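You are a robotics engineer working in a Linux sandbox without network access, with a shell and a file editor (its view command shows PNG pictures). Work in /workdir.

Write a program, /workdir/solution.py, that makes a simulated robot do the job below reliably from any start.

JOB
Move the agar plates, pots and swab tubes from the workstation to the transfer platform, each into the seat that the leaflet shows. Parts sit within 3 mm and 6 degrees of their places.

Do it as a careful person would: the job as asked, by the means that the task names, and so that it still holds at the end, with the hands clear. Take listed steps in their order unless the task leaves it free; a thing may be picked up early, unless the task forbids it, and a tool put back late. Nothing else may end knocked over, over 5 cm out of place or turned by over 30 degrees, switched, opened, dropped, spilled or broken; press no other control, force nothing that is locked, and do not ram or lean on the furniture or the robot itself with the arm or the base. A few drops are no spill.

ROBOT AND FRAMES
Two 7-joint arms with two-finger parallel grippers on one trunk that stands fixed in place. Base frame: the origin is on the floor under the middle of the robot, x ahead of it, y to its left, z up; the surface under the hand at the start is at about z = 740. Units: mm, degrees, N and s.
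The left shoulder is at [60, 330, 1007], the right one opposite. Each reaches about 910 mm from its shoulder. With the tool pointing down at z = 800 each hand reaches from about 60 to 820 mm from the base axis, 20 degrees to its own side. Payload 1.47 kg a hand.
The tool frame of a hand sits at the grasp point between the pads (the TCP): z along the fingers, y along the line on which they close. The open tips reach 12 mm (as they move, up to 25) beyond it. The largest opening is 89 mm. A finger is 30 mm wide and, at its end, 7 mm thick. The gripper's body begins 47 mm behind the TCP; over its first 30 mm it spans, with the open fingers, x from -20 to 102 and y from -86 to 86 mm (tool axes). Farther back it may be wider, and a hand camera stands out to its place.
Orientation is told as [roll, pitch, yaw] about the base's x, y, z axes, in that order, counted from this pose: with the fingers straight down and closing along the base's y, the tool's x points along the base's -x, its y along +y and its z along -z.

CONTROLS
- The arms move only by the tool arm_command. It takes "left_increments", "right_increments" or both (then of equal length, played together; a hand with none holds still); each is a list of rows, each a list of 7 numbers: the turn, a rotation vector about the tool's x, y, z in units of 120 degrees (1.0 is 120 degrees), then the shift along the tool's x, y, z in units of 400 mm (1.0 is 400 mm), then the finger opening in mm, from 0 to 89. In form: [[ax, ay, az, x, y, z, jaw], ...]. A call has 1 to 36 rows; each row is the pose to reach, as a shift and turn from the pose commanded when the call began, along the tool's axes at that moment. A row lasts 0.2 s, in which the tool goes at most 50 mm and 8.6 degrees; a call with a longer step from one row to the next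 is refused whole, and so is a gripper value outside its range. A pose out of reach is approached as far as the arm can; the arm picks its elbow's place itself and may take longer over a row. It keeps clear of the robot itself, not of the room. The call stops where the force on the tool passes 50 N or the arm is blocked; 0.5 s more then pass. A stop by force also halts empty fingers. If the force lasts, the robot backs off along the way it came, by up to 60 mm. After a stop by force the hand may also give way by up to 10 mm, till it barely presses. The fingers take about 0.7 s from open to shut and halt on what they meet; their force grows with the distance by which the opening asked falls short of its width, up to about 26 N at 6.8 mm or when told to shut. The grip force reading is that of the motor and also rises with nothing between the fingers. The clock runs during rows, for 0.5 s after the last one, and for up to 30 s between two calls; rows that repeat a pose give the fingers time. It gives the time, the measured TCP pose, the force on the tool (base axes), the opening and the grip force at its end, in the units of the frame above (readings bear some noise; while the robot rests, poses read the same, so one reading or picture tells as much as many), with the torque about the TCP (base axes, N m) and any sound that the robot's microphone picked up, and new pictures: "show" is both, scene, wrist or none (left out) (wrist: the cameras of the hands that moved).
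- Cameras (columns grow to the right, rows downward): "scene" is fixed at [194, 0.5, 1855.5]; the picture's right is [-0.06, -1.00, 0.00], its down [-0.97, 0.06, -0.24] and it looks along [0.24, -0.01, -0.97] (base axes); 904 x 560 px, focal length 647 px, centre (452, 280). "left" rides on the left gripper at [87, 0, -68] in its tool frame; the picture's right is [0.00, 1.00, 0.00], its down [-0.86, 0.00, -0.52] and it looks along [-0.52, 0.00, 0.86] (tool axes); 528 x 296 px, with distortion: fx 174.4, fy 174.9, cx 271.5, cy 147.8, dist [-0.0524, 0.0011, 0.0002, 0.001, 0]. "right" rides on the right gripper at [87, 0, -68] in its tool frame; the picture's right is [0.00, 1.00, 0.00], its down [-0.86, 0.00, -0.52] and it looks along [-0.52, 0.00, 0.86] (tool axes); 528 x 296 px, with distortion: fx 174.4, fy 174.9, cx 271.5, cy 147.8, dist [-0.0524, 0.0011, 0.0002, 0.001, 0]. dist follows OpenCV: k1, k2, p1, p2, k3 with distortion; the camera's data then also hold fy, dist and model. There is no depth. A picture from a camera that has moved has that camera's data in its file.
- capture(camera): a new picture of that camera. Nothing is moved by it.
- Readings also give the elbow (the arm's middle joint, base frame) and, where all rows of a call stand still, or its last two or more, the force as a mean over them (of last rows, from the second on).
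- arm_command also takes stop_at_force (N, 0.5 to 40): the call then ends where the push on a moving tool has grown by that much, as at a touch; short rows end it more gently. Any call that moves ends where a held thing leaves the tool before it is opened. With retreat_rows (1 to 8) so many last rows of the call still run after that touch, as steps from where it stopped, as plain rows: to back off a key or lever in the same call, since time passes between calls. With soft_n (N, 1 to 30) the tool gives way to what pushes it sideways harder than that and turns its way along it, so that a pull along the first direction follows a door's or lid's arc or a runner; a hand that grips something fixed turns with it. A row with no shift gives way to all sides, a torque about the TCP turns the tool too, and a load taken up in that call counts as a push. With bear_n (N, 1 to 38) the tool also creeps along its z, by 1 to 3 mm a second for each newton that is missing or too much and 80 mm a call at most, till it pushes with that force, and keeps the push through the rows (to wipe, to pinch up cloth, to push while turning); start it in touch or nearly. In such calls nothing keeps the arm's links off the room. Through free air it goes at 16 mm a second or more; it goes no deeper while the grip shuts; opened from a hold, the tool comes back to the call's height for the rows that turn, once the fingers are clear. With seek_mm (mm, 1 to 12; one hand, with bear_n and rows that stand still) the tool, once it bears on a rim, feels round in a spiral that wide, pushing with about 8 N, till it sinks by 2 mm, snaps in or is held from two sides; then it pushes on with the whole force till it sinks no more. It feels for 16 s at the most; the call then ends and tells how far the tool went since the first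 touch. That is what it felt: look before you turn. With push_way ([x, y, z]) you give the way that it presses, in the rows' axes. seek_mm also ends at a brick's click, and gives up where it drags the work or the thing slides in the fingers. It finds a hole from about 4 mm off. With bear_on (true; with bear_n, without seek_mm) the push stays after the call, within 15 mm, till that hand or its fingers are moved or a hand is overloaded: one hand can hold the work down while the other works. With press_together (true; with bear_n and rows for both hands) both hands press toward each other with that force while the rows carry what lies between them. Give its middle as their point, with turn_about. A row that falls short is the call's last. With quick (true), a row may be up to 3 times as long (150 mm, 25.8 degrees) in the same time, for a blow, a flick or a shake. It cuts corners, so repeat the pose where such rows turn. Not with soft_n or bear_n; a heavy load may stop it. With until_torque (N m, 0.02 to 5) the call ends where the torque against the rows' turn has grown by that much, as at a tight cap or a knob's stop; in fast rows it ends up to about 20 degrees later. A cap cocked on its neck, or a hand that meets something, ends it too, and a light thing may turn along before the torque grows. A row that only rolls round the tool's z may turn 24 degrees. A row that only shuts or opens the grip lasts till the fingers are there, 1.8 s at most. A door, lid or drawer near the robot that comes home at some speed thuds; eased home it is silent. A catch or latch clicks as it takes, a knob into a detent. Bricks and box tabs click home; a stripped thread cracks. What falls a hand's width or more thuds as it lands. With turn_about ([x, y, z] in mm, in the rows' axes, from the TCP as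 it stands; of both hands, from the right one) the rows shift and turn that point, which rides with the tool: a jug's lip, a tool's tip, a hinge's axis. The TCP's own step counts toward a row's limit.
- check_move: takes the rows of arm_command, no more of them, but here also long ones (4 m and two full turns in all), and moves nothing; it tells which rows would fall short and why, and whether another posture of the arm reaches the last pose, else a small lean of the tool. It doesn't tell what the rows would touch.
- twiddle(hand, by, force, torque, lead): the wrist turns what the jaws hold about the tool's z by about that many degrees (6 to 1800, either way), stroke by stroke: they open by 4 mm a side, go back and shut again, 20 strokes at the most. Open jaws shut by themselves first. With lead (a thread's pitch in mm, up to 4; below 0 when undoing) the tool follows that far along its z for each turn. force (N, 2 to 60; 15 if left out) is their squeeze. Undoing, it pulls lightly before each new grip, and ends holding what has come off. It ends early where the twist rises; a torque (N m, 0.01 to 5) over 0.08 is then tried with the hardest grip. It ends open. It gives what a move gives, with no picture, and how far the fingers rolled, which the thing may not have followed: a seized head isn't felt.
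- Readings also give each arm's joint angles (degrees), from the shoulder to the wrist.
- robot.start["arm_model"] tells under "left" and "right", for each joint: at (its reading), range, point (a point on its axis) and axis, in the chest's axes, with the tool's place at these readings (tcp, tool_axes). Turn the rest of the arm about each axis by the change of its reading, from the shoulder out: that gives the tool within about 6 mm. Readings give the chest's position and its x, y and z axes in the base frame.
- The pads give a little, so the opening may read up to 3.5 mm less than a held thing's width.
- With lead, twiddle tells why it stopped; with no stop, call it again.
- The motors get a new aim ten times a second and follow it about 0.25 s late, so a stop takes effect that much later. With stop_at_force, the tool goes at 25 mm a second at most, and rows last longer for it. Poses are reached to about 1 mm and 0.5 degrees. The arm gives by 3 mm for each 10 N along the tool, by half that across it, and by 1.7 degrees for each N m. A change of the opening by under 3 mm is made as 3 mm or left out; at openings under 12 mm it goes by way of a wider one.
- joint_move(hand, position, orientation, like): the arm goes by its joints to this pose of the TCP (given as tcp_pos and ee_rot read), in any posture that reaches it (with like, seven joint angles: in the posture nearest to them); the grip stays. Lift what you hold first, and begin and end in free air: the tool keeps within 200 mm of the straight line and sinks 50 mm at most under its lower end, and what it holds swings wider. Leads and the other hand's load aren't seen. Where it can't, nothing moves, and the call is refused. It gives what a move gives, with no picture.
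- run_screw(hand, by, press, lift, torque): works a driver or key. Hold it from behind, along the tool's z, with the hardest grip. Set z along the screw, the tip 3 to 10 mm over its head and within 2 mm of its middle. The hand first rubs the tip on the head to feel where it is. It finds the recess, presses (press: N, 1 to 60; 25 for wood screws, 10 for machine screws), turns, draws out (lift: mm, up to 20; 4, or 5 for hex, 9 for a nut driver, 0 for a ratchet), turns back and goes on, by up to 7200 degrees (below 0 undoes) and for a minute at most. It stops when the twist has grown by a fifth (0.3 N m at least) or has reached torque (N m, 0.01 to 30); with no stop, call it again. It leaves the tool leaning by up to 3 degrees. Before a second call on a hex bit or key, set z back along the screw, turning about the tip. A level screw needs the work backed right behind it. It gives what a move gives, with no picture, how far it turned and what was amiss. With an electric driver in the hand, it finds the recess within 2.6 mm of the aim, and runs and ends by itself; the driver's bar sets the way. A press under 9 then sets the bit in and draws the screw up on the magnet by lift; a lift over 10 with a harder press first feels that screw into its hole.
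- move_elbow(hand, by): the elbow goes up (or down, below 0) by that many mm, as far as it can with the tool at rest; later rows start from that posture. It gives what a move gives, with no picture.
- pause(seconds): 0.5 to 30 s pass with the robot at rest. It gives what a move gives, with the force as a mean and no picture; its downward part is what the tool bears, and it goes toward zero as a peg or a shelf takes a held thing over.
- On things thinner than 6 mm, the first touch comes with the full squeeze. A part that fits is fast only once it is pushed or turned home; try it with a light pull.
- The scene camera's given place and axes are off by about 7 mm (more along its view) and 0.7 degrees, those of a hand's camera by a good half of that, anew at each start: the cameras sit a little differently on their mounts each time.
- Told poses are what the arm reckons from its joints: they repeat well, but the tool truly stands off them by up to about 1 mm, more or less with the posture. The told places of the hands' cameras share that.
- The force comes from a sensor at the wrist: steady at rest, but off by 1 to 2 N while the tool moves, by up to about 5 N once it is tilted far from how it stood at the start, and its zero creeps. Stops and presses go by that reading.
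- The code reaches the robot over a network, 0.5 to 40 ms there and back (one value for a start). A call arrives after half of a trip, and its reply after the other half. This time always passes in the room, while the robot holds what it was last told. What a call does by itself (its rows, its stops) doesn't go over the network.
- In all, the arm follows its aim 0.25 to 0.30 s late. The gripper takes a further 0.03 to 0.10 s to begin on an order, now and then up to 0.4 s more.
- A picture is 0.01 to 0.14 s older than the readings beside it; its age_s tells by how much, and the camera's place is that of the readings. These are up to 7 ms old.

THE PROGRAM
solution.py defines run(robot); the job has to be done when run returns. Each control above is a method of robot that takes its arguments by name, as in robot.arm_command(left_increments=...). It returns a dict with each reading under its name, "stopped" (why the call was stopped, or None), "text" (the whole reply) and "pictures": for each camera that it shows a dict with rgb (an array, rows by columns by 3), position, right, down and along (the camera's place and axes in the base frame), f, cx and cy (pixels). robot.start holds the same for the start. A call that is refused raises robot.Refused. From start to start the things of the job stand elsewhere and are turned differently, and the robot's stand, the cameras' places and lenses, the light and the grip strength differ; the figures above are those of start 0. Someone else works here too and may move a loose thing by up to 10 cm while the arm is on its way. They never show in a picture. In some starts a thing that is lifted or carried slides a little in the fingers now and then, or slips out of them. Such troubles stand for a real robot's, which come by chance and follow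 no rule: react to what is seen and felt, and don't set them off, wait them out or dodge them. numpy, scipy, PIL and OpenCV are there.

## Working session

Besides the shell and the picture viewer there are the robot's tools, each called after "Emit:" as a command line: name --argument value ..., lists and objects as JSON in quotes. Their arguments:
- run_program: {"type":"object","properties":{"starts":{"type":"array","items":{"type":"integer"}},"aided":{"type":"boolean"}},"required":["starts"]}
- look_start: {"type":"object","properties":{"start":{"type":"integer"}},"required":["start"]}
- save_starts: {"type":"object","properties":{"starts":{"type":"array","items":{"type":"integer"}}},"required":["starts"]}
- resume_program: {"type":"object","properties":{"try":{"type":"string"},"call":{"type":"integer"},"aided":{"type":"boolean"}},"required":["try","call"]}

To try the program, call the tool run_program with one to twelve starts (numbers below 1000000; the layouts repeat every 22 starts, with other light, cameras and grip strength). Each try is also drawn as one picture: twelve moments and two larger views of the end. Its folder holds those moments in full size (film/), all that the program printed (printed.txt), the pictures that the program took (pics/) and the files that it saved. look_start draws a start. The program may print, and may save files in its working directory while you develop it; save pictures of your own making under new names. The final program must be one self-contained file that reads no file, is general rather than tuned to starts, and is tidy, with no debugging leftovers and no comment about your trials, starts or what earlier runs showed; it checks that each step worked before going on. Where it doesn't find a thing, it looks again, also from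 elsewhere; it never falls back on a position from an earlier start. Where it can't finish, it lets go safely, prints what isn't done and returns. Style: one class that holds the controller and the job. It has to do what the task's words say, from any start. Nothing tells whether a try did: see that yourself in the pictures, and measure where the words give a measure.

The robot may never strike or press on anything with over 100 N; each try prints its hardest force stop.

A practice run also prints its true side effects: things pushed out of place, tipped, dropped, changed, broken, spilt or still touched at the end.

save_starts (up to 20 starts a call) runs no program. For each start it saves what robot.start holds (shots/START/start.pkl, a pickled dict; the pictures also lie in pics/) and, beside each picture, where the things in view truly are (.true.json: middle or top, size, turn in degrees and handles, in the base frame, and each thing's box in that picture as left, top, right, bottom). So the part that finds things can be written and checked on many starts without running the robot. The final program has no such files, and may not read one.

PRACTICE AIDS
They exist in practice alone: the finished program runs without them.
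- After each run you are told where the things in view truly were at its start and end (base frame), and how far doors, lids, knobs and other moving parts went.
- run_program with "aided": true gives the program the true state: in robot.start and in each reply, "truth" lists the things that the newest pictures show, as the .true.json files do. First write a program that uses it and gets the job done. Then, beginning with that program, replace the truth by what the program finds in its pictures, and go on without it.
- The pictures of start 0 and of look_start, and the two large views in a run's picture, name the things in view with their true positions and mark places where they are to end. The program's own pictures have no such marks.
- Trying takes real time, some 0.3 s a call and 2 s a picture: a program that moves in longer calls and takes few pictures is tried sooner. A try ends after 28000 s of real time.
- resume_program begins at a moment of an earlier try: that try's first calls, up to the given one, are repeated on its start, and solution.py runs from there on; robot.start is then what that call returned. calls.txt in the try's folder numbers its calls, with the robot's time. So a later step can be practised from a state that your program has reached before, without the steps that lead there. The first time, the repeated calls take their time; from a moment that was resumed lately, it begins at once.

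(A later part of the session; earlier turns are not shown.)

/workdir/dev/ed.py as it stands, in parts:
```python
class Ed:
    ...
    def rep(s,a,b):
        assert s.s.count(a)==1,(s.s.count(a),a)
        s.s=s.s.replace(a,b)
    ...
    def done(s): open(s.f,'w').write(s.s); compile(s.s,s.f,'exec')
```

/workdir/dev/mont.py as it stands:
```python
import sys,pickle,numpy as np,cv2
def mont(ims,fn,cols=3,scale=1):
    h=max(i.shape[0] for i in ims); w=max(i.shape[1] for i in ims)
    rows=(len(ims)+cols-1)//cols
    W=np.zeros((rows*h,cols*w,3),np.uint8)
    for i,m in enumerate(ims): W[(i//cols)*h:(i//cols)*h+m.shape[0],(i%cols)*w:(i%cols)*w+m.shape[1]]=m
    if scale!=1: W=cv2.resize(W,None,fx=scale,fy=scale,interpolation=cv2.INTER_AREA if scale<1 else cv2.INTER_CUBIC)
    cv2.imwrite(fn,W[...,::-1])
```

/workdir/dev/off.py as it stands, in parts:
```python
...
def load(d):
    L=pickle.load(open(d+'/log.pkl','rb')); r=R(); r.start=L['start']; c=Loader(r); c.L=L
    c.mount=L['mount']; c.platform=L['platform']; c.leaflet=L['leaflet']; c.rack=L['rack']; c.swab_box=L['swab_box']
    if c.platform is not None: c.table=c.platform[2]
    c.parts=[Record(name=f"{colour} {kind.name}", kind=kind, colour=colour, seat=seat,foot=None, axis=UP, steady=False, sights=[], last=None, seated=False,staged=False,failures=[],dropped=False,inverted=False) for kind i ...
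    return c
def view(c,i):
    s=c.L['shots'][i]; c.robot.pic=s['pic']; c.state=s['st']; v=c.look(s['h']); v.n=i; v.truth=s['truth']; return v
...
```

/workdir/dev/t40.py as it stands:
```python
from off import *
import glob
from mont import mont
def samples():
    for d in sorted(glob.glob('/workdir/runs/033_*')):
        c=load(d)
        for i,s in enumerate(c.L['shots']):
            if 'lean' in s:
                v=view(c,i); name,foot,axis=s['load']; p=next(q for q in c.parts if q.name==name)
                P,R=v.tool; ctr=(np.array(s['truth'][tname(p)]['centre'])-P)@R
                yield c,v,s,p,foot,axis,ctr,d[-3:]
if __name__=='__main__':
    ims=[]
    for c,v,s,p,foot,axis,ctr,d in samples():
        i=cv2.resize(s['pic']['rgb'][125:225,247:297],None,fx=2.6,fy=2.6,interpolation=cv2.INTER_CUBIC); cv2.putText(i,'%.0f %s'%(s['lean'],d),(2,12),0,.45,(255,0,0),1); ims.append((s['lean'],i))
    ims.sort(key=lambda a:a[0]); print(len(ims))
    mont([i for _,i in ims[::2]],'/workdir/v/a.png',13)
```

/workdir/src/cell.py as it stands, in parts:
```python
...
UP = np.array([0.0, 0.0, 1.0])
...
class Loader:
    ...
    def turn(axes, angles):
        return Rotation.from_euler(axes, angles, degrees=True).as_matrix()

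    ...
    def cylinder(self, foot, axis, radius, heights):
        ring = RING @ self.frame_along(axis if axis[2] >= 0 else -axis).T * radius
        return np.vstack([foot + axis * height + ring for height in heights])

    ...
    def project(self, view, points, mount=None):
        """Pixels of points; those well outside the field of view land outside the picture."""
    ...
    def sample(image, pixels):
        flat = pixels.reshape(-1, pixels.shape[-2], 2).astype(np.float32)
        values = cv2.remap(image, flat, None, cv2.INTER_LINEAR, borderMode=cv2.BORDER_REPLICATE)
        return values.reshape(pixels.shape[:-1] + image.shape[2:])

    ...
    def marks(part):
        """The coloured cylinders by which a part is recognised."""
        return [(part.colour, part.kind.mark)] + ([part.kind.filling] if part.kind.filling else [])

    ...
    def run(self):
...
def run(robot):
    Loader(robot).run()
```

```bash
cd /workdir; sed -n 800,1130p src/cell.py
```

```text
        inward = self.unit((self.arms[hand].shoulder - target) * [1, 1, 0])
        balls = self.hand_balls(WIDE_OPEN)
        solids = self.obstacles(other_hand=self.parking(self.other(hand)))
        for back, rise in product(range(0, 401, 25), (0, 40)):
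            place = target - distance * axes[:, 2] + back * inward + rise * UP
            if (self.posture(hand, place[None], axes[None]).slack[0] > 15
                    and self.clearance(hand, place[None], axes[None], balls, solids) > 18):
                try:
                    self.reach(hand, place, axes, WIDE_OPEN)
                except Setback:
                    return None
                return self.look(hand)
        return None

    def looks(self, hand, lookouts):
        return [view for view in (self.look_at(hand, *where) for where in lookouts) if view]

    # ---------------------------------------------------------------- platform and leaflet

    @staticmethod
    def polygon(corners, spacing):
        """Points along the sides of a polygon, and the directions of the sides there."""
        corners = np.array(corners, float)
        points, tangents = [], []
        for a, b in zip(corners, np.roll(corners, -1, axis=0)):
            length = np.linalg.norm(b - a)
            shares = np.linspace(0, 1, int(length / spacing) + 3)[1:-1, None]
            points.append(a + (b - a) * shares)
            tangents.append(np.tile((b - a) / length, (len(shares), 1)))
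        return np.vstack(points), np.vstack(tangents)

    def platform_outline(self):
        curves = [self.polygon([(x0, y0, z), (x0, y1, z), (x1, y1, z), (x1, y0, z)], 6)
                  for (x0, x1), (y0, y1), (_, z) in (PLATE_ROW, POT_BLOCK, TUBE_BLOCK)]
        curves += [(RING * kind.bore + [x, y, FLOOR + kind.depth], np.cross(UP, RING))
                   for kind in KINDS for x, y in kind.seats]
        return [np.vstack(column) for column in zip(*curves)]

    def plan_outline(self):
        (x0, x1), (y0, y1), _ = DECK
        rings = [RING * kind.radius + [x, y, 0] for kind in (PLATE, POT) for x, y in kind.seats]
        curves = [self.polygon(self.on_plan(ring[::2]), 99) for ring in rings]
        curves.append(self.polygon(self.on_plan([(x0, y0), (x0, y1), (x1, y1), (x1, y0)]), 4))
        half, length = SHEET_SIZE[0] / 2, SHEET_SIZE[1]
        curves.append(self.polygon(self.on_sheet(np.array([-half, half, half, -half]),
                                                 np.array([3, 3, length, length])), 12))
        return [np.vstack(column) for column in zip(*curves)]

    def edges(self, view, pixels, normals, reach, colour=None):
        """The strongest edges within reach of pixels along their normals, and which have one.

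        With a colour, only edges count at which that colour ends.
        """
        steps = np.arange(-reach - 2, reach + 2.01, 0.25)
        probes = pixels[:, None] + normals[:, None] * steps[:, None]
        profile, steps = self.sample(view.image, probes), steps[8:-8]
        fall = profile[:, 4:-12] - profile[:, 12:-4]
        slope, least = np.linalg.norm(fall, axis=2), 0.08
        if colour:
            tint = self.sample(self.tint(view, colour), probes)
            fade = (tint[:, :-16] - tint[:, 16:]) / (tint[:, :-16] + 0.02)
            contrast = 0.07 * slope / (profile[:, 8:-8].mean(2) + 0.05)
            slope = (np.clip(6 * fade - 0.5, 0, 1) * contrast if colour == "black" else
                     np.clip(3 * fade - 0.5, 0, 1) * np.abs(self.chroma(fall)))
            least = 0.016
        best = (slope * np.exp(-0.5 * (steps / reach) ** 2)).argmax(1)
        found = pixels + normals * steps[best, None]
        good = ((best > 0) & (best < len(steps) - 1) & (slope.max(1) > least)
                & self.shown(view, pixels) & self.shown(view, found))
        return good, found[good], normals[good]

    def across(self, view, points, tangents, mount=None):
        """The pixels of points on curves, and the normals of the curves there."""
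        pixels = self.project(view, points, mount)
        along = self.unit(self.project(view, points + tangents, mount) - pixels)
        return pixels, along[:, ::-1] * [1, -1]

    def align(self, views, outline, start, prior, spread, reaches):
        """Fit a fixture's place (4 values) and the camera's mount (6) to the edges in the views.

        Gives those, how many edge points agree with them, and what share that is of those in view.
        """
        x = np.array(start, float)
        for reach in reaches:
            points, tangents = self.placed(x, outline[0]), outline[1] @ self.turn("z", x[3]).T
            matches = [self.edges(view, *self.across(view, points, tangents, x[4:]), reach)
                       for view in views]

            def misfit(trial):
                moved = self.placed(trial, outline[0])
                return np.concatenate([
                    ((self.project(view, moved[good], trial[4:]) - found) * normals).sum(1)
                    for view, (good, found, normals) in zip(views, matches)])

            x = self.solve(misfit, x, prior, spread, reach / 4, 1.5, 3)
        agreeing = (np.abs(misfit(x)) < 0.6).sum()
        shown = sum(self.shown(view, self.project(view, points, x[4:])).sum() for view in views)
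        return Record(place=x[:4], mount=x[4:], agreeing=agreeing, share=agreeing / max(shown, 1))

    def spot_platform(self, view):
        """The platform's rough place from its amber block and what lies beside it, or None."""
        spans = np.array(TUBE_BLOCK, float)
        corners, middle = np.array(list(product(*spans))), spans.mean(1)
        dark = [(87, y, POT_BLOCK[2][1]) for y in (-25, 32, 95)]
        light = [(x, y, PLATE_ROW[2][1]) for x in (-30, 30) for y in (-78, 0, 78)]
        options = []
        for blob, yaw in product(self.blobs(view, "amber"), range(-180, 180, 6)):
            if blob.whole < 0.55 or blob.area < 300:
                continue
            centre = self.at_height(view, blob.middle, self.table + middle[2])[0]
            place = np.r_[centre - self.turn("z", yaw) @ middle, yaw]
            expected = self.extent(view, self.placed(place, corners))
            shift, misfit = self.compare(blob, expected)
            place[:3] += self.at_height(view, blob.middle + shift, centre[2])[0] - centre
            pixels = self.project(view, self.placed(place, dark + light))
            values, shown = self.sample(view.image, pixels).mean(1), self.shown(view, pixels)
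            expected_dark = np.arange(len(values)) < len(dark)
            agree = np.where(expected_dark, values < 0.55, (values > 0.6) & (values < 1.45))
            if (misfit < 0.16 * expected.mean() and shown[expected_dark].any()
                    and shown.mean() > 0.5 and agree[shown].mean() > 0.85):
                options.append((misfit / expected.mean(), place))
        return min(options, key=lambda option: option[0])[1] if options else None

    def calibrate(self, hand, views, settled):
        """Fit the hand camera's mount and the platform's place. Tells whether the views agree.

        A settled place is kept; it only gives way by as much as the two arms may disagree.
        """
        corners = np.array(list(product(*TUBE_BLOCK)), float)
        prior = np.r_[self.platform, np.zeros(6)]
        spread = np.r_[[2, 2, 0.7, 0.3] if settled else [40, 40, 0.7, 10], 6, 6, 8, 0.7, 0.7, 0.7]
        blocks = []
        for view in views:
            expected = self.extent(view, self.placed(prior, corners))
            gaps = [(np.abs(blob.extent - expected)[blob.valid].mean(), i)
                    for i, blob in enumerate(self.blobs(view, "amber")) if blob.whole > 0.4]
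            if gaps and min(gaps)[0] < 18:
                blocks.append(self.blobs(view, "amber")[min(gaps)[1]])
        starts = [prior]
        if blocks:
            def misfit(trial):
                moved = self.placed(trial, corners)
                return np.concatenate([(self.extent(b.view, moved, trial[4:]) - b.extent)[b.valid]
                                       for b in blocks])

            for scale in (8, 3, 1):
                starts[1:] = [self.solve(misfit, starts[-1], prior, spread, scale, 2, 3)]
        outline = self.platform_outline()
        best = max((self.align(views, outline, start, prior, spread, (9, 6, 4, 3, 2, 2))
                    for start in starts), key=lambda fit: fit.agreeing)
        if best.agreeing < 400 or best.share < 0.55:
            return False
        self.mount[hand] = best.mount
        if not settled:
            self.platform, self.table = best.place, best.place[2]
        for view in views:
            self.prepare(view)
        return True

    def spot_leaflet(self, views):
        """The leaflet's place from the look of its plan, or None."""
        patches = [(list(product((66, 108), (-45, -75, -115, -152))), COLOURS["amber"][0]),
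                   (list(product((64, 110), (-22, 32, 95, 154))), (0.25, 0.25, 0.25)),
                   (list(product((-30, 30), (-152, -78, 0, 78, 152))), (0.9, 0.9, 0.9)),
                   (list(product((-70, 145), (-150, -75, 0, 75, 150))), (1.5, 1.5, 1.4))]
        probes = self.on_plan(np.vstack([points for points, _ in patches]))
        pattern = np.vstack([[rgb] * len(points) for points, rgb in patches]).ravel()
        pattern = self.unit(pattern - pattern.mean())
        anchor = self.on_plan(np.mean(TUBE_BLOCK, axis=1))
        guesses = []
        for view in views:
            for blob in self.blobs(view, "amber"):
                centre = self.at_height(view, blob.middle, self.table + anchor[2])[0]
                if blob.valid.all() and self.within(self.platform, centre)[0] > DECK[0][1]:
                    guesses += [np.r_[centre - self.turn("z", yaw) @ anchor, yaw]
                                for yaw in self.platform[3] + np.arange(-30, 31, 2.5)]
        if not guesses:
            return None
        points = np.array([self.placed(guess, probes) for guess in guesses])
        votes = np.zeros(len(guesses))
        for view in views:
            pixels = self.project(view, points)
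            seen = self.sample(view.image, pixels).reshape(len(guesses), -1)
            likeness = self.unit(seen - seen.mean(1, keepdims=True)) @ pattern
            votes += np.maximum(likeness - 0.5, 0) * (self.shown(view, pixels).mean(1) > 0.7)
        guesses = np.array(guesses)
        while votes.max() > 0.1:
            guess = guesses[votes.argmax()]
            fit = self.fit_leaflet(views, guess)
            if fit.share > 0.55:
                return fit.place
            votes[np.linalg.norm((guesses - guess) * [1, 1, 0, 4], axis=1) < 30] = 0
        return None

    def fit_leaflet(self, views, place):
        start = np.r_[place, self.mount[views[0].hand]]
        return self.align(views, self.plan_outline(), start, start, [10, 10, 1, 4] + [0] * 6,
                          (5, 4, 3, 2, 1.5))

    def read_plan(self, views):
        """The parts in loading order, each with its seat, or None if the plan is not legible."""
        parts, platform = [], [self.block(self.platform, spans) for spans in (DECK, TUBE_BLOCK)]
        for kind in KINDS:
            tints = []
            for x, y in kind.seats:
                points = self.placed(self.leaflet,
                                     self.on_plan(RING[::4] * kind.radius * 0.35 + [x, y, 0]))
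                readings = []
                for view in views:
                    pixels = self.project(view, points)
                    if (self.shown(view, pixels).all()
                            and not self.hidden(view, points, platform).any()):
                        readings.append((np.linalg.det(np.cov(pixels.T)),
                                         self.sample(view.image, pixels).mean(0)))
                if not readings:
                    return None
                sizes, colours = zip(*readings)
                tints.append(np.average(colours, axis=0, weights=np.square(sizes)))
            tints = np.array(tints)
            tints = self.unit((tints - tints.mean(0)).ravel())
            matches = []
            for order in permutations(kind.colours):
                palette = np.array([INKS[colour] for colour in order])
                matches.append((self.unit((palette - palette.mean(0)).ravel()) @ tints, order))
            (second, _), (best, order) = sorted(matches)[-2:]
            if best < 0.93 or 1 - second < 1.5 * (1 - best):
                return None
            parts += [Record(name=f"{colour} {kind.name}", kind=kind, colour=colour, seat=seat,
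                             foot=None, axis=UP, last=None, sights=[], failures=[], steady=False,
                             seated=False, staged=False, dropped=False, inverted=False)
                      for colour, seat in zip(order[::-1], kind.seats[::-1])]
        return parts

    def spot_swab_box(self, views):
        """A solid round the large pink print of the box of swabs, if there is one."""
        height, best = self.table + SWAB_BOX_HEIGHT, None
        for view in views:
            outlines = [self.at_height(view, blob.outline, height)
                        for blob in self.blobs(view, "pink")]
            outlines = [o for o in outlines if 90 < np.ptp(o, axis=0).max() < 260]
            if outlines:
                points = np.vstack(outlines)
                span = np.linalg.norm(points.mean(0) - view.place)
                if best is None or span < best[0]:
                    best = span, points
        if best is None:
            return None
        low, high = best[1].min(0), best[1].max(0)
        return self.block(np.zeros(4), [(low[0], max(high[0], low[0] + 110)),
                                        (low[1] - 5, high[1] + 5), (self.table, height)])

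    # ---------------------------------------------------------------- finding the parts

    @staticmethod
    def middle(mark):
        """How far the middle of a coloured cylinder is from the part's foot."""
        return (mark[1] + mark[2]) / 2

    @staticmethod
    def marks(part):
        """The coloured cylinders by which a part is recognised."""
        return [(part.colour, part.kind.mark)] + ([part.kind.filling] if part.kind.filling else [])

    def patches(self, view, part, colour):
        """The blobs that may be the part; one that fell may show a pale side or lie on the mat."""
        faint = part.dropped and (part.kind is PLATE or colour == "black")
        return [blob for blob in self.blobs(view, colour, faint) if blob.whole > 0.5]

    @staticmethod
    def scale(view, points):
        """Pixels to the mm at points."""
        place, axes = view.camera
        return view.lens[0, 0] / np.maximum((points - place) @ axes[:, 2], 1)

    def support(self, points):
        """The height of what lies under points."""
        heights = np.full(np.shape(points)[:-1], self.table)
        fixtures = [(self.rack, MAT)] if self.rack is not None else []
        fixtures += [(self.platform, spans) for spans in (DECK, PLATE_ROW, POT_BLOCK, TUBE_BLOCK)]
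        for place, spans in fixtures:
            local, (low, high) = self.within(place, points), np.transpose(spans)
            over = ((local > low - 20 * UP) & (local < high + 999 * UP)).all(-1)
            heights[over] = place[2] + high[2]
        for kind in KINDS:
            gaps = np.linalg.norm(local[..., None, :2] - np.array(kind.seats), axis=-1).min(-1)
            heights[(gaps < kind.bore) & (heights > self.table + FLOOR)] = self.table + FLOOR
        return heights

    def pale(self, view, part, foot):
        """Whether a plate that has been dropped looks as its underside does."""
        if part.kind is not PLATE or not part.dropped:
            return False
        disc = np.vstack([foot + 12 * UP + RING * radius for radius in (6, 12, 18)])
        colours = self.sample(view.image, self.project(view, disc))
        return np.percentile(self.saturation(colours), 90) < PALE[part.colour]

    def trace(self, view, colour, mark, foot, axis, reach, solids):
        """Edges near the outline of a coloured cylinder, and the share of it that is in view."""
        points = self.cylinder(foot, axis, mark[0], mark[1:])
        hull = cv2.convexHull(self.project(view, points).astype(np.float32), returnPoints=False)
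        rim, tangents = self.polygon(points[hull.ravel()], mark[0] / 4)
        pixels, normals = self.across(view, rim, tangents)
        glare = self.sample(view.image, pixels - 2 * normals).min(1) > 1.4
        shown = self.shown(view, pixels + 3 * normals) & ~glare & ~self.hidden(view, rim, solids)
        reach = np.clip(reach * self.scale(view, foot + axis * mark[1]), 1.5, 25)
        good, found, normals = self.edges(view, pixels, normals, reach, colour)
        return Record(view=view, points=rim[good & shown], found=found[shown[good]], reach=reach,
                      normals=normals[shown[good]], count=len(rim), shown=shown.mean())

    def fit(self, part, views, foot, axis, spread, reach):
        """The pose within reach of this one whose outlines agree best with the views.

        The spread tells how far the mark may shift along x, y and z, swing sideways and tip. For
        each mark and view the result also tells which shares of the outline are shown and agree.
        The filling of a lying part adds to the evidence of each view, and to the trust in all.
        """
        hinge = self.unit(np.cross(UP, axis) + [0, 1e-6, 0])
        hinges, middle = np.array([np.cross(axis, hinge), hinge]), self.middle(part.kind.mark)
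        centre, marks = foot + axis * middle, self.marks(part)[:2 if spread[3] else 1]
        solids = self.scenery([part.name])

        def moved(x, points, undo=False):
            turn = Rotation.from_rotvec(x[3:] @ hinges, degrees=True).as_matrix()
            return (points - centre - x[:3]) @ turn + centre if undo else (
                (points - centre) @ turn.T + centre + x[:3])

        def gaps(x, trace):
            pixels = self.project(trace.view, moved(x, trace.points))
            return ((pixels - trace.found) * trace.normals).sum(1) / max(1, trace.reach / 3)

        x, pose = np.zeros(5), (foot, axis)
```

```bash
cd /workdir; sed -n 1130,1440p src/cell.py; cat dev/devrun.py dev/res1.py dev/off.py dev/wrap.sh dev/rep.sh
```

```text
        x, pose = np.zeros(5), (foot, axis)
        for span in (reach, reach / 2, 1):
            traces = [self.trace(view, *mark, *pose, span, solids)
                      for mark, view in product(marks, views)]
            for trace in traces:
                trace.points = moved(x, trace.points, undo=True)
            x = self.solve(lambda trial: np.concatenate([gaps(trial, trace) for trace in traces]),
                           x, np.zeros(5), spread, 0.8, 1.2, 3)
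            pose = moved(x, foot), self.unit(moved(x, centre) - moved(x, foot))
        shares = [(trace.shown, np.exp(-gaps(x, trace) ** 2 / 2).sum() / trace.count)
                  for trace in traces]
        shown, agreed = np.transpose(shares).reshape(2, len(marks), -1)
        quality = agreed.sum(1) / np.maximum(shown.sum(1), 0.6)
        weights = np.array([1, 0.4 * (pose[1][2] < 0.7)])[:len(marks)]
        return Record(foot=pose[0], axis=pose[1], views=views, shown=shown, agreed=agreed,
                      quality=quality, evidence=weights @ agreed, trust=weights @ quality)

    def spots(self, part, views, colour, mark):
        """Free places where the sight lines to patches of a mark's colour and size meet."""
        blobs = [blob for view in views for blob in self.patches(view, part, colour)]
        if len(blobs) < 2:
            return []
        radius = max(mark[0], (mark[2] - mark[1]) / 3.5)
        eyes = np.array([blob.view.camera[0] for blob in blobs])
        rays = np.vstack([self.rays(blob.view, blob.middle) for blob in blobs])
        a, b = np.nonzero(np.triu(rays @ rays.T < 0.98))
        normal = np.cross(rays[a], rays[b])
        along = (np.cross(eyes[b] - eyes[a], rays[b]) * normal).sum(1) / (normal ** 2).sum(1)
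        skew = ((eyes[b] - eyes[a]) * self.unit(normal)).sum(1)
        points = eyes[a] + rays[a] * along[:, None] + self.unit(normal) * skew[:, None] / 2
        low, high = np.transpose([*BENCH, (self.table, self.table + 150)])
        points = points[(np.abs(skew) < radius) & ((points > low) & (points < high)).all(1)]
        ground = self.support(points[:, None] + 25 * RING[::4]).max(1)
        points = points[points[:, 2] < ground + part.kind.height + 12]
        for solid in self.scenery([other.name for other in self.parts if not other.seated]):
            points = points[self.distance(solid, points) > 1]
        hits = np.zeros((len(views), len(points)))
        for blob, eye, ray in zip(blobs, eyes, rays):
            size = radius * self.scale(blob.view, points)
            miss = np.linalg.norm(np.cross(points - eye, ray), axis=1) / (0.5 * radius + 2)
            hit = (1 - miss ** 2) * (blob.area > 0.6 * size ** 2) * (blob.area < 11 * size ** 2)
            row = hits[[view is blob.view for view in views].index(True)]
            row[:] = np.maximum(row, hit)
        usual = np.array([self.middle(mark), part.kind.radius])
        rise = points[:, 2] - self.support(points)
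        votes = 0.4 * (np.abs(rise[:, None] - usual).min(1) < 7)
        for view, row in zip(views, hits if len(points) else ()):
            weight = np.minimum(radius * self.scale(view, points) / 8, 1) ** 2
            votes += weight * (row - 0.3 * self.shown(view, self.project(view, points)))
        spots = []
        for i in np.argsort(-votes):
            if (hits[:, i] > 0).sum() > 1 and all(np.linalg.norm(points[i] - spot) > 2 * radius
                                                  for spot in spots):
                spots.append(points[i])
        return spots[:8]

    def directions(self, part, views, centre, middle):
        """The likeliest axes of a part, given the point on it that is so far from its foot."""
        kind = part.kind
        axes = SPHERE[SPHERE[:, 2] > -0.01] if kind is PLATE else SPHERE
        feet = centre - axes * middle
        side = self.unit(np.cross(UP, axes))
        rings = RING[::4, :2] @ np.stack([side, np.cross(axes, side)], axis=1)
        lowest = feet[:, 2] - kind.bore * np.hypot(*axes.T[:2])
        scores = np.where(lowest > self.table - 9, 0, -np.inf)
        for view, (colour, (radius, low, high)) in product(views, self.marks(part)):
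            for height in np.linspace(low, high, 7)[1::2]:
                pixels = self.project(view, (feet + axes * height)[:, None] + 0.75 * radius * rings)
                seen = self.sample(self.tint(view, colour), pixels) * self.shown(view, pixels)
                scores += np.minimum(seen, 0.1).mean(1)
        best = []
        while len(best) < 3 and scores.max() > 0:
            best.append(axes[scores.argmax()])
            scores[axes @ best[-1] > 0.85] = -np.inf
        return best

    def nearest_views(self, part, views, centre):
        solids = self.scenery([part.name])
        points = centre + 0.6 * part.kind.mark[0] * RING[::8]
        views = [view for view in views if self.shown(view, self.project(view, points)).all()
                 and not self.hidden(view, points, solids).any()]
        return sorted(views, key=lambda view: np.linalg.norm(view.place - centre))[:5]

    def find(self, part, views):
        """The pose of the part that several of the views agree on, or None.

        A tube that has been dropped is also looked for by its filling.
        """
        marks = self.marks(part)[:2 if part.kind is TUBE and part.dropped else 1]
        return next(filter(None, (self.find_by(part, views, *mark) for mark in marks)), None)

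    def find_by(self, part, views, colour, mark):
        kind, middle, best = part.kind, self.middle(mark), None
        solids, deck = self.obstacles([part.name]), self.block(self.platform, DECK)
        for centre in self.spots(part, views, colour, mark):
            near = self.nearest_views(part, views, centre)
            for axis in [UP] + self.directions(part, near, centre, middle) if len(near) > 1 else ():
                found = self.fit(part, near, centre - axis * middle, axis, (9, 9, 9, 12, 12),
                                 0.25 * kind.radius + 3)
                ends = self.cylinder(found.foot, found.axis, kind.bore, (0, kind.height))
                resting = (min(self.distance(solid, ends).min() for solid in solids) < 11
                           and ends[:, 2].min() > self.table - 15)
                upright = found.axis[2] > 0.96
                found.merit = (found.agreed - 0.35 * found.shown).sum() + 0.5 * upright
                core = found.foot + np.outer(np.arange(8, kind.height, 2), found.axis)
                seen = (found.trust > 0.6 and (found.evidence > 0.45).sum() > 1
                        and (upright or found.quality[-1] > 0.3))
                if (seen and resting and self.distance(deck, core).min() > 0
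                        and (best is None or found.merit > best.merit)):
                    best = found
            if best and best.quality.min() > 0.5 and best.agreed[0].sum() > 3.5:
                break
        return best

    def adopt(self, part, found):
        """Take a finding as the part's pose; one that nearly rests on a level is put exactly so."""
        kind, foot, axis, views = part.kind, found.foot, found.axis, found.views
        centre = foot + axis * self.middle(kind.mark)
        if axis[2] > 0.7:
            level = float(self.support(centre))
            inner, rim, outer = (self.support(centre + RING * reach)
                                 for reach in (5, kind.bore - 1.5, kind.sprawl))
            even = inner.min() == level == rim.max() or kind is TUBE
            doubt = 20 if kind is TUBE else 10 if outer.max() == level else 5
            flat = np.r_[centre[:2], level], UP, (9, 9, 0, 0, 0)
            foot[2] = max(foot[2], min(level, outer.min()))
        else:
            way = self.unit(self.unit(axis * [1, 1, 0]) + np.tan(np.radians(kind.slope)) * UP)
            levels = self.support(np.linspace(foot, centre + axis * 7, 6))
            even, doubt = np.ptp(levels) == 0 and kind is not PLATE, 10
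            flat = (np.r_[centre[:2], levels[0] + kind.radius] - way * self.middle(kind.mark), way,
                    (9, 9, 0, 9, 0))
        part.steady = False
        if even:
            rest = self.fit(part, views, *flat, 3)
            near = self.angle(rest.axis, axis) < doubt and abs(rest.foot[2] - foot[2]) < 4
            if rest.agreed.sum() > (0.75 if near else 0.97) * found.agreed[:len(rest.agreed)].sum():
                foot, axis, part.steady = rest.foot, rest.axis, True
        part.foot, part.axis, part.last, part.sights = foot, axis, foot, views
        part.inverted = axis[2] > 0.7 and all(self.pale(view, part, foot) for view in views)

    def lose(self, part, place):
        part.foot, part.axis, part.last, part.seated, part.sights = None, UP, place, False, []

    def confirm(self, view, part, foot, axis):
        """The part's exact pose if its outline is seen within a few mm of this one, else None."""
        found = self.fit(part, [view], foot, axis, (4, 4, 0, 6 * (axis[2] < 0.7), 0), 5)
        return found if found.trust > 0.62 else None

    def in_seat(self, view, part):
        found = self.confirm(view, part, self.seat(part), UP)
        limit = 2.8 if part.kind is PLATE else 4
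        return found is not None and np.linalg.norm(found.foot - self.seat(part)) < limit

    def sits(self, view, part):
        """Whether the view shows the part in its seat; if so, it counts as seated."""
        if not self.in_seat(view, part) or self.pale(view, part, self.seat(part)):
            return False
        part.foot, part.axis, part.steady, part.seated = self.seat(part), UP, True, True
        return True

    def shifted(self, view, part):
        """The pose of a standing part that has been pushed aside, if the view shows it clearly."""
        kind, middle, options = part.kind, self.middle(part.kind.mark), []
        for blob in self.patches(view, part, part.colour):
            centre = self.at_height(view, blob.middle, self.table + 3 + middle)[0]
            level = float(self.support(centre))
            foot = self.at_height(view, blob.middle, level + middle)[0] - middle * UP
            if (np.linalg.norm(foot - part.foot) < 170 and level < self.table + FLOOR
                    and 1 < blob.area / (kind.mark[0] * self.scale(view, centre)) ** 2 < 11):
                options.append(self.fit(part, [view], foot, UP, (9, 9, 1.5, 4, 4), 8))
        options = [found for found in options if found.quality[0] > 0.72]
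        return max(options, key=lambda found: found.agreed.sum(), default=None)

    def follow(self, view, part):
        """Measure a part anew where it was, or else nearby. Tells whether its pose is still known.

        A view in which a lying part is all but hidden changes nothing.
        """
        found = self.confirm(view, part, part.foot, part.axis) if part.steady else None
        if found:
            part.foot, part.axis, part.last = found.foot, found.axis, found.foot
            part.inverted &= self.pale(view, part, found.foot)
            return True
        found = self.fit(part, [view] + part.sights[:4], part.foot, part.axis, (4, 4, 2, 6, 6), 4)
        if found.shown[0, 0] < 0.35 and part.axis[2] < 0.7:
            return True
        if found.evidence[0] < 0.5 * max(found.shown[0, 0], 0.5):
            found = self.shifted(view, part) if part.axis[2] > 0.7 else None
        if found:
            self.adopt(part, found)
        return bool(found)

    def follow_others(self, view, target):
        """Notice standing parts near the camera that have been moved. Tells whether any was."""
        moved = False
        for part in self.parts:
            if (part is target or part.foot is None or part.seated or part.axis[2] < 0.7
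                    or part.kind is TUBE or np.linalg.norm(part.foot - view.place) > 350):
                continue
            there = self.fit(part, [view], part.foot, part.axis, (4, 4, 0, 0, 0), 5)
            if there.shown[0, 0] > 0.6 and there.quality[0] < 0.4:
                found = self.shifted(view, part)
                if found:
                    self.adopt(part, found)
                    moved = True
        return moved

    def spot_rack(self, views):
        """The rack's place from the tubes that stand in it and the edges of its mat, or None."""
        feet = [part.foot for part in self.parts
                if part.kind is TUBE and part.foot is not None and part.axis[2] > 0.9]
        if not feet:
            return None
        curves = [self.polygon([(x0, y0, z), (x0, y1, z), (x1, y1, z), (x1, y0, z)], 8)
                  for (x0, x1), (y0, y1), (_, z) in (MAT, RACK)]
        outline = [np.vstack(column) for column in zip(*curves)]
        middle = np.median(feet, axis=0)
        fits = []
        for shift in (0, -0.5, 0.5, -1, 1) if len(feet) < len(TUBE.seats) else (0,):
            start = np.r_[middle[0], middle[1] + shift * RACK_PITCH, self.table, self.platform[3],
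                          self.mount[views[0].hand]]
            fits.append(self.align(views, outline, start, start, [6, 6, 0, 4] + [0] * 6, (4, 3, 2)))
        return max(fits, key=lambda fit: fit.agreeing).place

    # ---------------------------------------------------------------- survey

    def bench_lookouts(self, hand, second=False):
        side = 1 if hand == "left" else -1
        stops = ([(380, 380, 0, 270), (620, 380, 15, 235), (800, 200, 25, 180), (640, 20, 10, 120),
                  (380, 60, 0, 90)] if not second else
                 [(330, 220, 0, 40), (560, 200, 0, 50), (760, 400, 20, 140), (880, 80, 35, 200),
                  (500, 500, 0, 300)])
        return [(np.array([x, y * side, self.table]), 230, lean, heading)
                for x, y, lean, heading in stops]

    def deck_lookouts(self):
        """Low viewpoints from which the camera sees under the edges of the deck."""
        lookouts = []
        for x, y, facing in ((-140, -110, 0), (-140, 0, 0), (-140, 110, 0), (40, 260, -90),
                             (40, -260, 90)):
            target = self.placed(self.platform, (x, y, 0))
            heading = (self.platform[3] + facing - self.bearing(self.seater, target)) % 360
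            lookouts.append((target, 50, 0, np.clip(heading, 30, 330)))
        return lookouts

    def find_platform(self):
        for hand, y in product(HANDS, (-230, -30, -380, 200)):
            view = self.look_at(hand, np.array([570, y, self.table]), 270, -15, 330)
            self.platform = self.spot_platform(view) if view else None
            if self.platform is not None:
                self.seater = min(HANDS, key=lambda h: np.linalg.norm(
                    (self.arms[h].shoulder - self.platform[:3])[:2]))
                return
        raise Setback("the transfer platform was not found")

    def study_platform(self, hand):
        """Calibrate the hand's camera on views from all round the platform."""
        stops = [(10, 0, 190, 0, 320), (30, -70, 130, 0, 270), (10, 0, 200, 15, 180),
                 (30, 70, 130, 0, 90), (10, 0, 150, 0, 40)]
        for extra in (0, 50):
            views = self.looks(hand, [
                (self.placed(self.platform, (x, y, FLOOR)), distance + extra, lean, heading)
                for x, y, distance, lean, heading in stops])
            if len(views) > 2 and self.calibrate(hand, views, settled=hand != self.seater):
                return views
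            stops.reverse()
        raise Setback(f"the {hand} camera could not measure the platform")

    def read_leaflet(self, views):
        hand = self.seater
        for y in (-150, 0, 150, None):
            self.leaflet = self.spot_leaflet(views)
            if self.leaflet is not None or y is None:
                break
            views += self.looks(hand, [(self.placed(self.platform, (70, y, FLOOR)), 140, 0, 320)])
        if self.leaflet is None:
            raise Setback("the leaflet was not found")
        close = []
        for y, distance, heading in ((-130, 55, 270), (60, 55, 80), (-160, 70, 300), (0, 70, 50)):
            target = self.placed(self.leaflet, self.on_plan((-70, y, 0)) - [45, 0, 0])
            target[2] = self.table + TUBE_BLOCK[2][1]
            close += self.looks(hand, [(target, distance, 0, heading)])
            if close:
                self.leaflet = self.fit_leaflet(close, self.leaflet).place
                parts = self.read_plan(views + close)
                if parts:
                    return parts
        raise Setback("the leaflet could not be read")

    def collect(self, parts, views):
        for part in reversed(parts):
            found = self.find(part, views)
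            if found:
                self.adopt(part, found)
            for view in views:
                view.tints.clear()

    def survey(self):
        self.find_platform()
        views = self.study_platform(self.seater)
        self.parts = self.read_leaflet(views)
        other = self.other(self.seater)
        views += self.looks(self.seater, self.bench_lookouts(self.seater)[3:])
        views += self.study_platform(other)
        for second in (False, True):
            views += self.looks(other, self.bench_lookouts(other, second))
            self.swab_box = self.spot_swab_box(views)
            self.collect([part for part in self.parts if part.kind is TUBE], views)
            self.rack = self.spot_rack([view for view in views if view.hand == other])
            self.collect(self.parts, views)
import sys,time,pickle,traceback,numpy as np
import cell
np.set_printoptions(suppress=True,linewidth=200)
from cell import *
CAP=1300
class Proxy:
    def __init__(s,r,log): s.r=r; s.start=r.start; s.Refused=r.Refused; s.log=log; s.n=0; s.truth={}; s.pic=None; s.caps=0
    def __getattr__(s,name):
        f=getattr(s.r,name)
        def g(**k):
            s.n+=1
            if s.n==CAP: raise RuntimeError('call cap')
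            try: o=f(**k)
            except s.Refused as e:
                s.log(f'REFUSED {name} {str(e)[:300]}'); raise
            for t in o.get('truth') or []: s.truth[t['name']]=t
            if name=='capture':
                s.caps+=1
                if s.truth and not o.get('truth'): s.log('no truth',s.caps,list(o.keys())[-4:])
            if name=='capture': s.pic=o['pictures'][k['camera']]
            if o.get('stopped') and 'stop_at_force' not in k and 'sank' not in o['stopped']: s.log(f'STOPPED {name} {o["stopped"]}')
            return o
        return g
def tname(p): return p.name if p.kind is PLATE else f'{p.colour}-capped {p.kind.name}'
class Dev(Loader):
    swiv=0; elb=999; jm=0
    def __init__(s,robot):
        s.f=open('dev.txt','w'); s.shots=[]; s.t0=time.process_time()
        super().__init__(Proxy(robot,s.log))
    def log(s,*a):
        print(f'[{s.robot.n} {s.state["clock"]:.0f}s cpu{time.process_time()-s.t0:.0f}]',*a,file=s.f,flush=True)
    def look(s,hand):
        v=super().look(hand); v.n=len(s.shots)
        s.shots.append(dict(h=hand,pic=s.robot.pic,st={k:x for k,x in s.state.items() if k not in('pictures','truth','text','arm_model')},truth=dict(s.robot.truth),load=s.load and (s.load.part.name,s.load.foot,s.load.axis),call=s.robot.n))
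        return v
    def err(s,p,foot=None,axis=None):
        t=s.robot.truth.get(tname(p))
        if foot is None: foot,axis=p.foot,p.axis
        if foot is None: return f'{p.name}: MISSING'
        c=foot+axis*p.kind.height/2
        if not t: return f'{p.name}: {c.round(1)} tilt {s.angle(axis,UP):.0f}'
        return f'{p.name}: err {(c-t["centre"]).round(1)} tilt {s.angle(axis,UP):.0f}/{t["tilt"]} {"steady" if p.steady else "ASKEW"}{" INV" if p.inverted else ""} n{len(p.sights)}'
    def reach(s,hand,place,axes,width=None):
        try: super().reach(hand,place,axes,width)
        except Setback as e:
            if 'slipped' not in str(e): s.log('REACH FAIL',hand,s.polar(hand,place,axes).round(),s.polar_now(hand).round(),np.round(s.state[hand+'_joint angles']),e)
            raise
    def command(s,control,**a):
        l=s.load
        try:
            super().command(control,**a)
            for h in HANDS:
                s.swiv=max(s.swiv,abs(s.state[h+'_joint angles'][2]))
            if s.platform is not None: s.elb=min(s.elb,s.state['right_elbow'][1]-s.platform[1])
        except Setback as e:
            if l and not s.load: s.log('SLIP',l.part.name,'from',np.round(s.p0),'at',s.pose(l.hand)[0].round(),'t %.1f'%(s.state['clock']-s.t1),s.state['stopped'] and s.state['stopped'][:16])
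            raise
    def set_jaw(s,hand,width):
        super().set_jaw(hand,width); s.p0=s.pose(hand)[0]; s.t1=s.state['clock']
    def straighten(s,hand):
        q=np.round(s.state[hand+'_joint angles']); n=s.robot.n; t=s.state['clock']; p=s.pose(hand)[0]; super().straighten(hand)
        if s.robot.n>n: s.jm+=1; s.log('   straighten',hand,q,np.round(s.state[hand+'_joint angles']),'t %.1f'%(s.state['clock']-t),(s.pose(hand)[0]-p).round(),'LOADED' if s.load and s.load.hand==hand else '')
    def calibrate(s,hand,views,settled):
        ok=super().calibrate(hand,views,settled); s.log('calib',hand,len(views),ok,s.platform.round(1),s.mount[hand].round(2),s.agree); return ok
    def align(s,views,*a):
        f=super().align(views,*a); s.agree=round(f.share,2); return f
    def read_plan(s,views):
        p=super().read_plan(views); s.log('plan',len(views),p and [q.colour for q in p]); return p
    def save(s):
        st={k:v for k,v in s.robot.start.items()}
        pickle.dump(dict(start=st,shots=s.shots,mount=s.mount,platform=s.platform,leaflet=s.leaflet,rack=s.rack,swab_box=s.swab_box),open('log.pkl','wb'))
    def survey(s):
        super().survey()
        s.log('leaflet',s.leaflet.round(1),'rack',s.rack is not None and s.rack.round(1),'box',s.swab_box and (s.swab_box.centre.round(),s.swab_box.half.round()))
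        for p in s.parts: s.log('  ',s.err(p))
    def plan(s,part,*a,**k):
        m=super().plan(part,*a,**k)
        s.log('PLAN',part.name,part.foot.round(),m and (m.load.style,'spin %.0f merit %.1f play %d'%(m.pick.spin,m.pick.merit,m.pick.play),'seat' if m.seats else m.foot.round())); return m
    def sight(s,hand,part):
        try: r=super().sight(hand,part)
        finally: s.log('  sight',len(s.shots)-1,s.err(part))
        return r
    def rel(s,tag):
        l=s.load
        if not s.robot.truth: return
        s.robot.capture(camera=l.hand); t=s.robot.truth[tname(l.part)]; p,R=s.pose(l.hand)
        d=(np.array(t['centre'])-p)@R-(l.foot+l.axis*l.part.kind.height/2)
        s.log('  ',tag,'rel(tool)',d.round(1),'tilt',t['tilt'],'SLID' if np.linalg.norm(d)>2.5 or t['tilt']>2 else '')
    def insert(s,place,axes,depth):
        s.rel('over'); n=s.robot.n; r=super().insert(place,axes,depth)
        s.log('   insert',r,(s.pose(s.load.hand)[0]-place).round(1),'calls',s.robot.n-n); return r
    def slide(s,hand,place,*a,**k):
        if 'bear_n' in k: s.log('   SEEK' if 'seek_mm' in k else '   PRESS')
        return super().slide(hand,place,*a,**k)
    def sits(s,view,part):
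        r=super().sits(view,part)
        if not r and sys._getframe(1).f_code.co_name=='advance': s.log('   NOT SITTING',view.n,part.name)
        return r
    def follow_others(s,view,target):
        old=[p.foot for p in s.parts]; r=super().follow_others(view,target)
        for p,o in zip(s.parts,old):
            if p.foot is not o: s.log('   OTHER MOVED',view.n,o.round(),s.err(p))
        return r
    def search(s,part):
        try: super().search(part)
        finally: s.log('  SEARCHED',len(s.shots)-1,s.err(part),s.robot.truth.get(tname(part),{}).get('centre'))
    def inspect(s):
        super().inspect(); s.log('inspect',[p.name for p in s.parts if not p.seated])
    def advance(s,part):
        try: super().advance(part)
        except Setback as e: s.log('SETBACK',e); raise
    def attempt(s,step,*a):
        try: step(*a)
        except Setback as e:
            if step!=s.advance: s.log('SETBACK2',e)
            return e
    def result(s):
        s.robot.capture(camera='scene'); out=[]
        for p in s.parts:
            t=s.robot.truth.get(tname(p))
            if t:
                e=np.array(t['centre'])-s.seat(p)-UP*p.kind.height/2
                out.append(f"{p.colour[:3]}{e.round().astype(int).tolist()}t{t['tilt']}"+('' if p.seated else '!'))
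        s.log('RESULT',' '.join(out)); s.log('STATS swivel %.0f elbow %.0f jm %d'%(s.swiv,s.elb,s.jm))
def run(robot):
    d=Dev(robot)
    try:
        d.run(); d.result()
    except Exception: d.log(traceback.format_exc()[-600:])
    d.save()
from devrun import *
import t39
def run(robot):
    c,p,t=t39.setup('/workdir/runs/031_start120',115,'pink swab tube')
    now=robot.start; robot.start=c.L['start']
    d=Dev(robot)
    for k in('mount','platform','leaflet','rack','swab_box','table','parts','overview'): setattr(d,k,getattr(c,k))
    d.state=now; d.parked={'left'}; d.jaw['right']=0.; d.p0=np.zeros(3); d.t1=0
    p.foot=np.array([423.,-12,747]); a=np.array(t['centre'])-p.foot; a[2]=0; p.axis=d.unit(a)
    l=d.load=d.hold('right',p,52,TUBE.grips[0],6)
    d.robot.capture(camera='right'); d.rel('start')
    play=d.play
    def logged(hand,places,axes,settle=0,**o):
        r=play(hand,places,axes,settle,**o); P,R=d.pose(hand)
        d.log('rows',len(places),'to',d.within(d.platform,places[-1]).round(),'off',(P-places[-1]).round(1),'%.1f'%np.degrees(Rotation.from_matrix(R.T@axes[-1]).magnitude()),'F',d.state['right_wrist_force'],'w',d.state['right_width'],np.round(d.state['right_joint angles']),d.state['text'][:100] if d.state['stopped'] else '')
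        if d.load: d.rel('   ')
        return r
    d.play=logged
    try:
        d.attempt(d.put,d.seat(p),UP)
        if d.load: d.put_back()
    except Exception: d.log(traceback.format_exc())
    d.log('orange',d.robot.truth['orange-capped pot'])
import sys,pickle,numpy as np,time
sys.path.insert(0,'/workdir/src'); sys.path.insert(0,'/workdir/dev')
import os,importlib
globals().update({k:v for k,v in vars(importlib.import_module(os.environ.get("CELL","cell"))).items() if k[0]!="_"})
from devrun import tname
np.set_printoptions(suppress=True,linewidth=160)
class R:
    Refused=KeyError
    def capture(s,camera): return {'pictures':{camera:s.pic}}
def load(d):
    L=pickle.load(open(d+'/log.pkl','rb')); r=R(); r.start=L['start']; c=Loader(r); c.L=L
    c.mount=L['mount']; c.platform=L['platform']; c.leaflet=L['leaflet']; c.rack=L['rack']; c.swab_box=L['swab_box']
    if c.platform is not None: c.table=c.platform[2]
    c.parts=[Record(name=f"{colour} {kind.name}", kind=kind, colour=colour, seat=seat,foot=None, axis=UP, steady=False, sights=[], last=None, seated=False,staged=False,failures=[],dropped=False,inverted=False) for kind in KINDS for colour,seat in zip(kind.colours[::-1],kind.seats[::-1])]
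    return c
def view(c,i):
    s=c.L['shots'][i]; c.robot.pic=s['pic']; c.state=s['st']; v=c.look(s['h']); v.n=i; v.truth=s['truth']; return v
def err(c,p,T):
    t=T.get(tname(p))
    if p.foot is None: return f'{p.name}: MISSING'
    m=p.foot+p.axis*p.kind.height/2
    return f'{p.name}: err {(m-t["centre"]).round(1)} tilt {c.angle(p.axis,UP):.0f}/{t["tilt"]} {"steady" if p.steady else "ASKEW"} {[b.n for b in p.sights]}'
#!/bin/bash
printf "import sys\nsys.path.insert(0,'/workdir/src'); sys.path.insert(0,'/workdir/dev')\nfrom $1 import run\n" > /workdir/solution.py
#!/bin/bash
# usage: rep.sh NNN
for d in /workdir/runs/$1_*; do echo "== $(basename $d)"; grep -E "FORCED|SLIP|STATS|no truth|INV|SETBACK|SLID|SEEK|PRESS|NOT SIT|OTHER|SEARCHED|STOPPED|REFUSED|FAIL|MISSING|RESULT|Error|File|None|False|inspect \['" $d/dev.txt | sed 's/ cpu[0-9]*//' | cut -c1-${2:-190} | head -${3:-30}; done
```

```bash
cd /workdir/dev; cp ../src/cell.py cell_v7.py; cat ed.py; cat > /tmp/e.py <<'EOF'
from ed import Ed
e=Ed()
e.rep('''    def spot_rack(self, views):
''','''    def lean_seen(self, view, load):
        """The lean at which a held tube hangs, from where its outline ends against plain table."""
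        place, axes = view.tool
        contact = place + axes @ (load.foot + load.axis * load.height)
        middle, rows = self.project(view, contact), np.arange(-60, 60, 0.5)
        strip = self.sample(view.image, middle + np.stack(np.meshgrid([-2, 0, 2], rows), -1))
        profile, rows = np.log(strip.mean(1) + 0.02), rows[3:-3]
        change = profile[6:] - profile[:-6]
        contrast = np.hypot(change.mean(1), 3 * (change[:, 0] - change[:, 2]))
        marked = rows[(contrast > 0.07) | (np.abs(rows) < 11)]
        runs = np.split(marked, np.flatnonzero(np.diff(marked) > 7.5) + 1)
        seen = next(run[[0, -1]] for run in runs if 0 in run) + middle[1] + [2.5, -2.5]
        leans, gaps = np.arange(10, 85), []
        for axis in self.turn("y", -leans) @ -UP @ axes.T:
            points = np.vstack([self.cylinder(contact - axis * load.height, axis, mark[0], mark[1:])
                                for _, mark in self.marks(load.part)])
            gaps.append(np.percentile(self.project(view, points)[:, 1], [0, 100]) - seen)
        misfit = (np.diff(gaps)[:, 0] / 1.5) ** 2 + (np.mean(gaps, axis=1) / 2) ** 2
        return np.average(leans, weights=np.exp((misfit.min() - misfit) / 2))

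    def spot_rack(self, views):
''')
e.done()
EOF
PYTHONPATH=. python /tmp/e.py
cat > t43.py <<'EOF'
from t40 import *
E=[]
for c,v,s,p,foot,axis,ctr,d in samples():
    contact=foot+76*axis
    true=np.degrees(np.arctan2(contact[0]-ctr[0],ctr[2]-contact[2]))
    ref=s['lean'] if abs(s['lean']-true)<5.5 else true
    l=Record(foot=foot,axis=axis,height=76,part=p)
    E.append((ref,c.lean_seen(v,l),p.colour,d))
E.sort()
print(' '.join('%.0f>%.0f%s'%(a,b,c[0]) for a,b,c,d in E))
EOF
time python t43.py
```

```text
class Ed:
    def __init__(s,f='/workdir/src/cell.py'): s.f=f; s.s=open(f).read()
    def rep(s,a,b):
        assert s.s.count(a)==1,(s.s.count(a),a)
        s.s=s.s.replace(a,b)
    def between(s,a,b,new):
        assert s.s.count(a)==1,(s.s.count(a),a)
        i=s.s.index(a); j=s.s.index(b,i)
        s.s=s.s[:i]+new+s.s[j:]
    def done(s): open(s.f,'w').write(s.s); compile(s.s,s.f,'exec')
23>23p 23>23p 24>22p 24>22p 24>23p 24>24p 26>23p 26>24p 26>25g 26>26g 26>26p 26>26p 26>29b 26>29b 27>27g 27>28g 29>31g 29>31g 29>36b 29>37b 29>32b 29>33b 30>10p 30>31p 32>35b 32>35b 32>40p 32>43p 33>41p 33>42p 35>39b 35>41b 35>41b 36>40b 36>37p 36>38p 37>37g 37>38g 39>39p 39>41p 39>40p 39>40p 39>40p 39>41p 39>41p 39>41p 40>40p 40>40p 40>40g 40>40g 41>40b 41>41b 41>40b 41>40b 41>38b 41>38b 42>40g 42>40g 43>42p 43>42p 43>42p 43>42p 43>39b 43>39b 44>40g 44>41g 44>41p 44>41p 44>42p 44>42p 45>41g 45>42g 45>40g 45>41g 46>32g 46>41g 46>41b 46>41b 46>40g 46>41g 46>38b 46>38b 46>40g 46>41g 46>42p 46>43p 47>41p 47>41p 48>40g 48>40g 48>40b 48>40b 48>38p 48>40p 49>40b 49>40b 49>40g 49>41g 49>41b 49>41b 51>44b 51>46b 51>42g 51>42g 51>51p 51>51p 51>42b 51>44b 52>38p 52>39p 53>47g 53>48g 53>50g 53>51g 53>52g 53>52g 56>55g 56>55g 57>57g 57>57g 57>56b 57>57b 58>58g 60>60b 60>60b 60>60b 60>60b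 61>60b 61>60b 62>60g 62>62g 62>62g 62>62g 66>65b 66>66b 66>65g 66>66g 67>67b 67>67b 89>71b 91>71b
real	0m13.086s
user	0m5.592s
sys	0m7.111s
```

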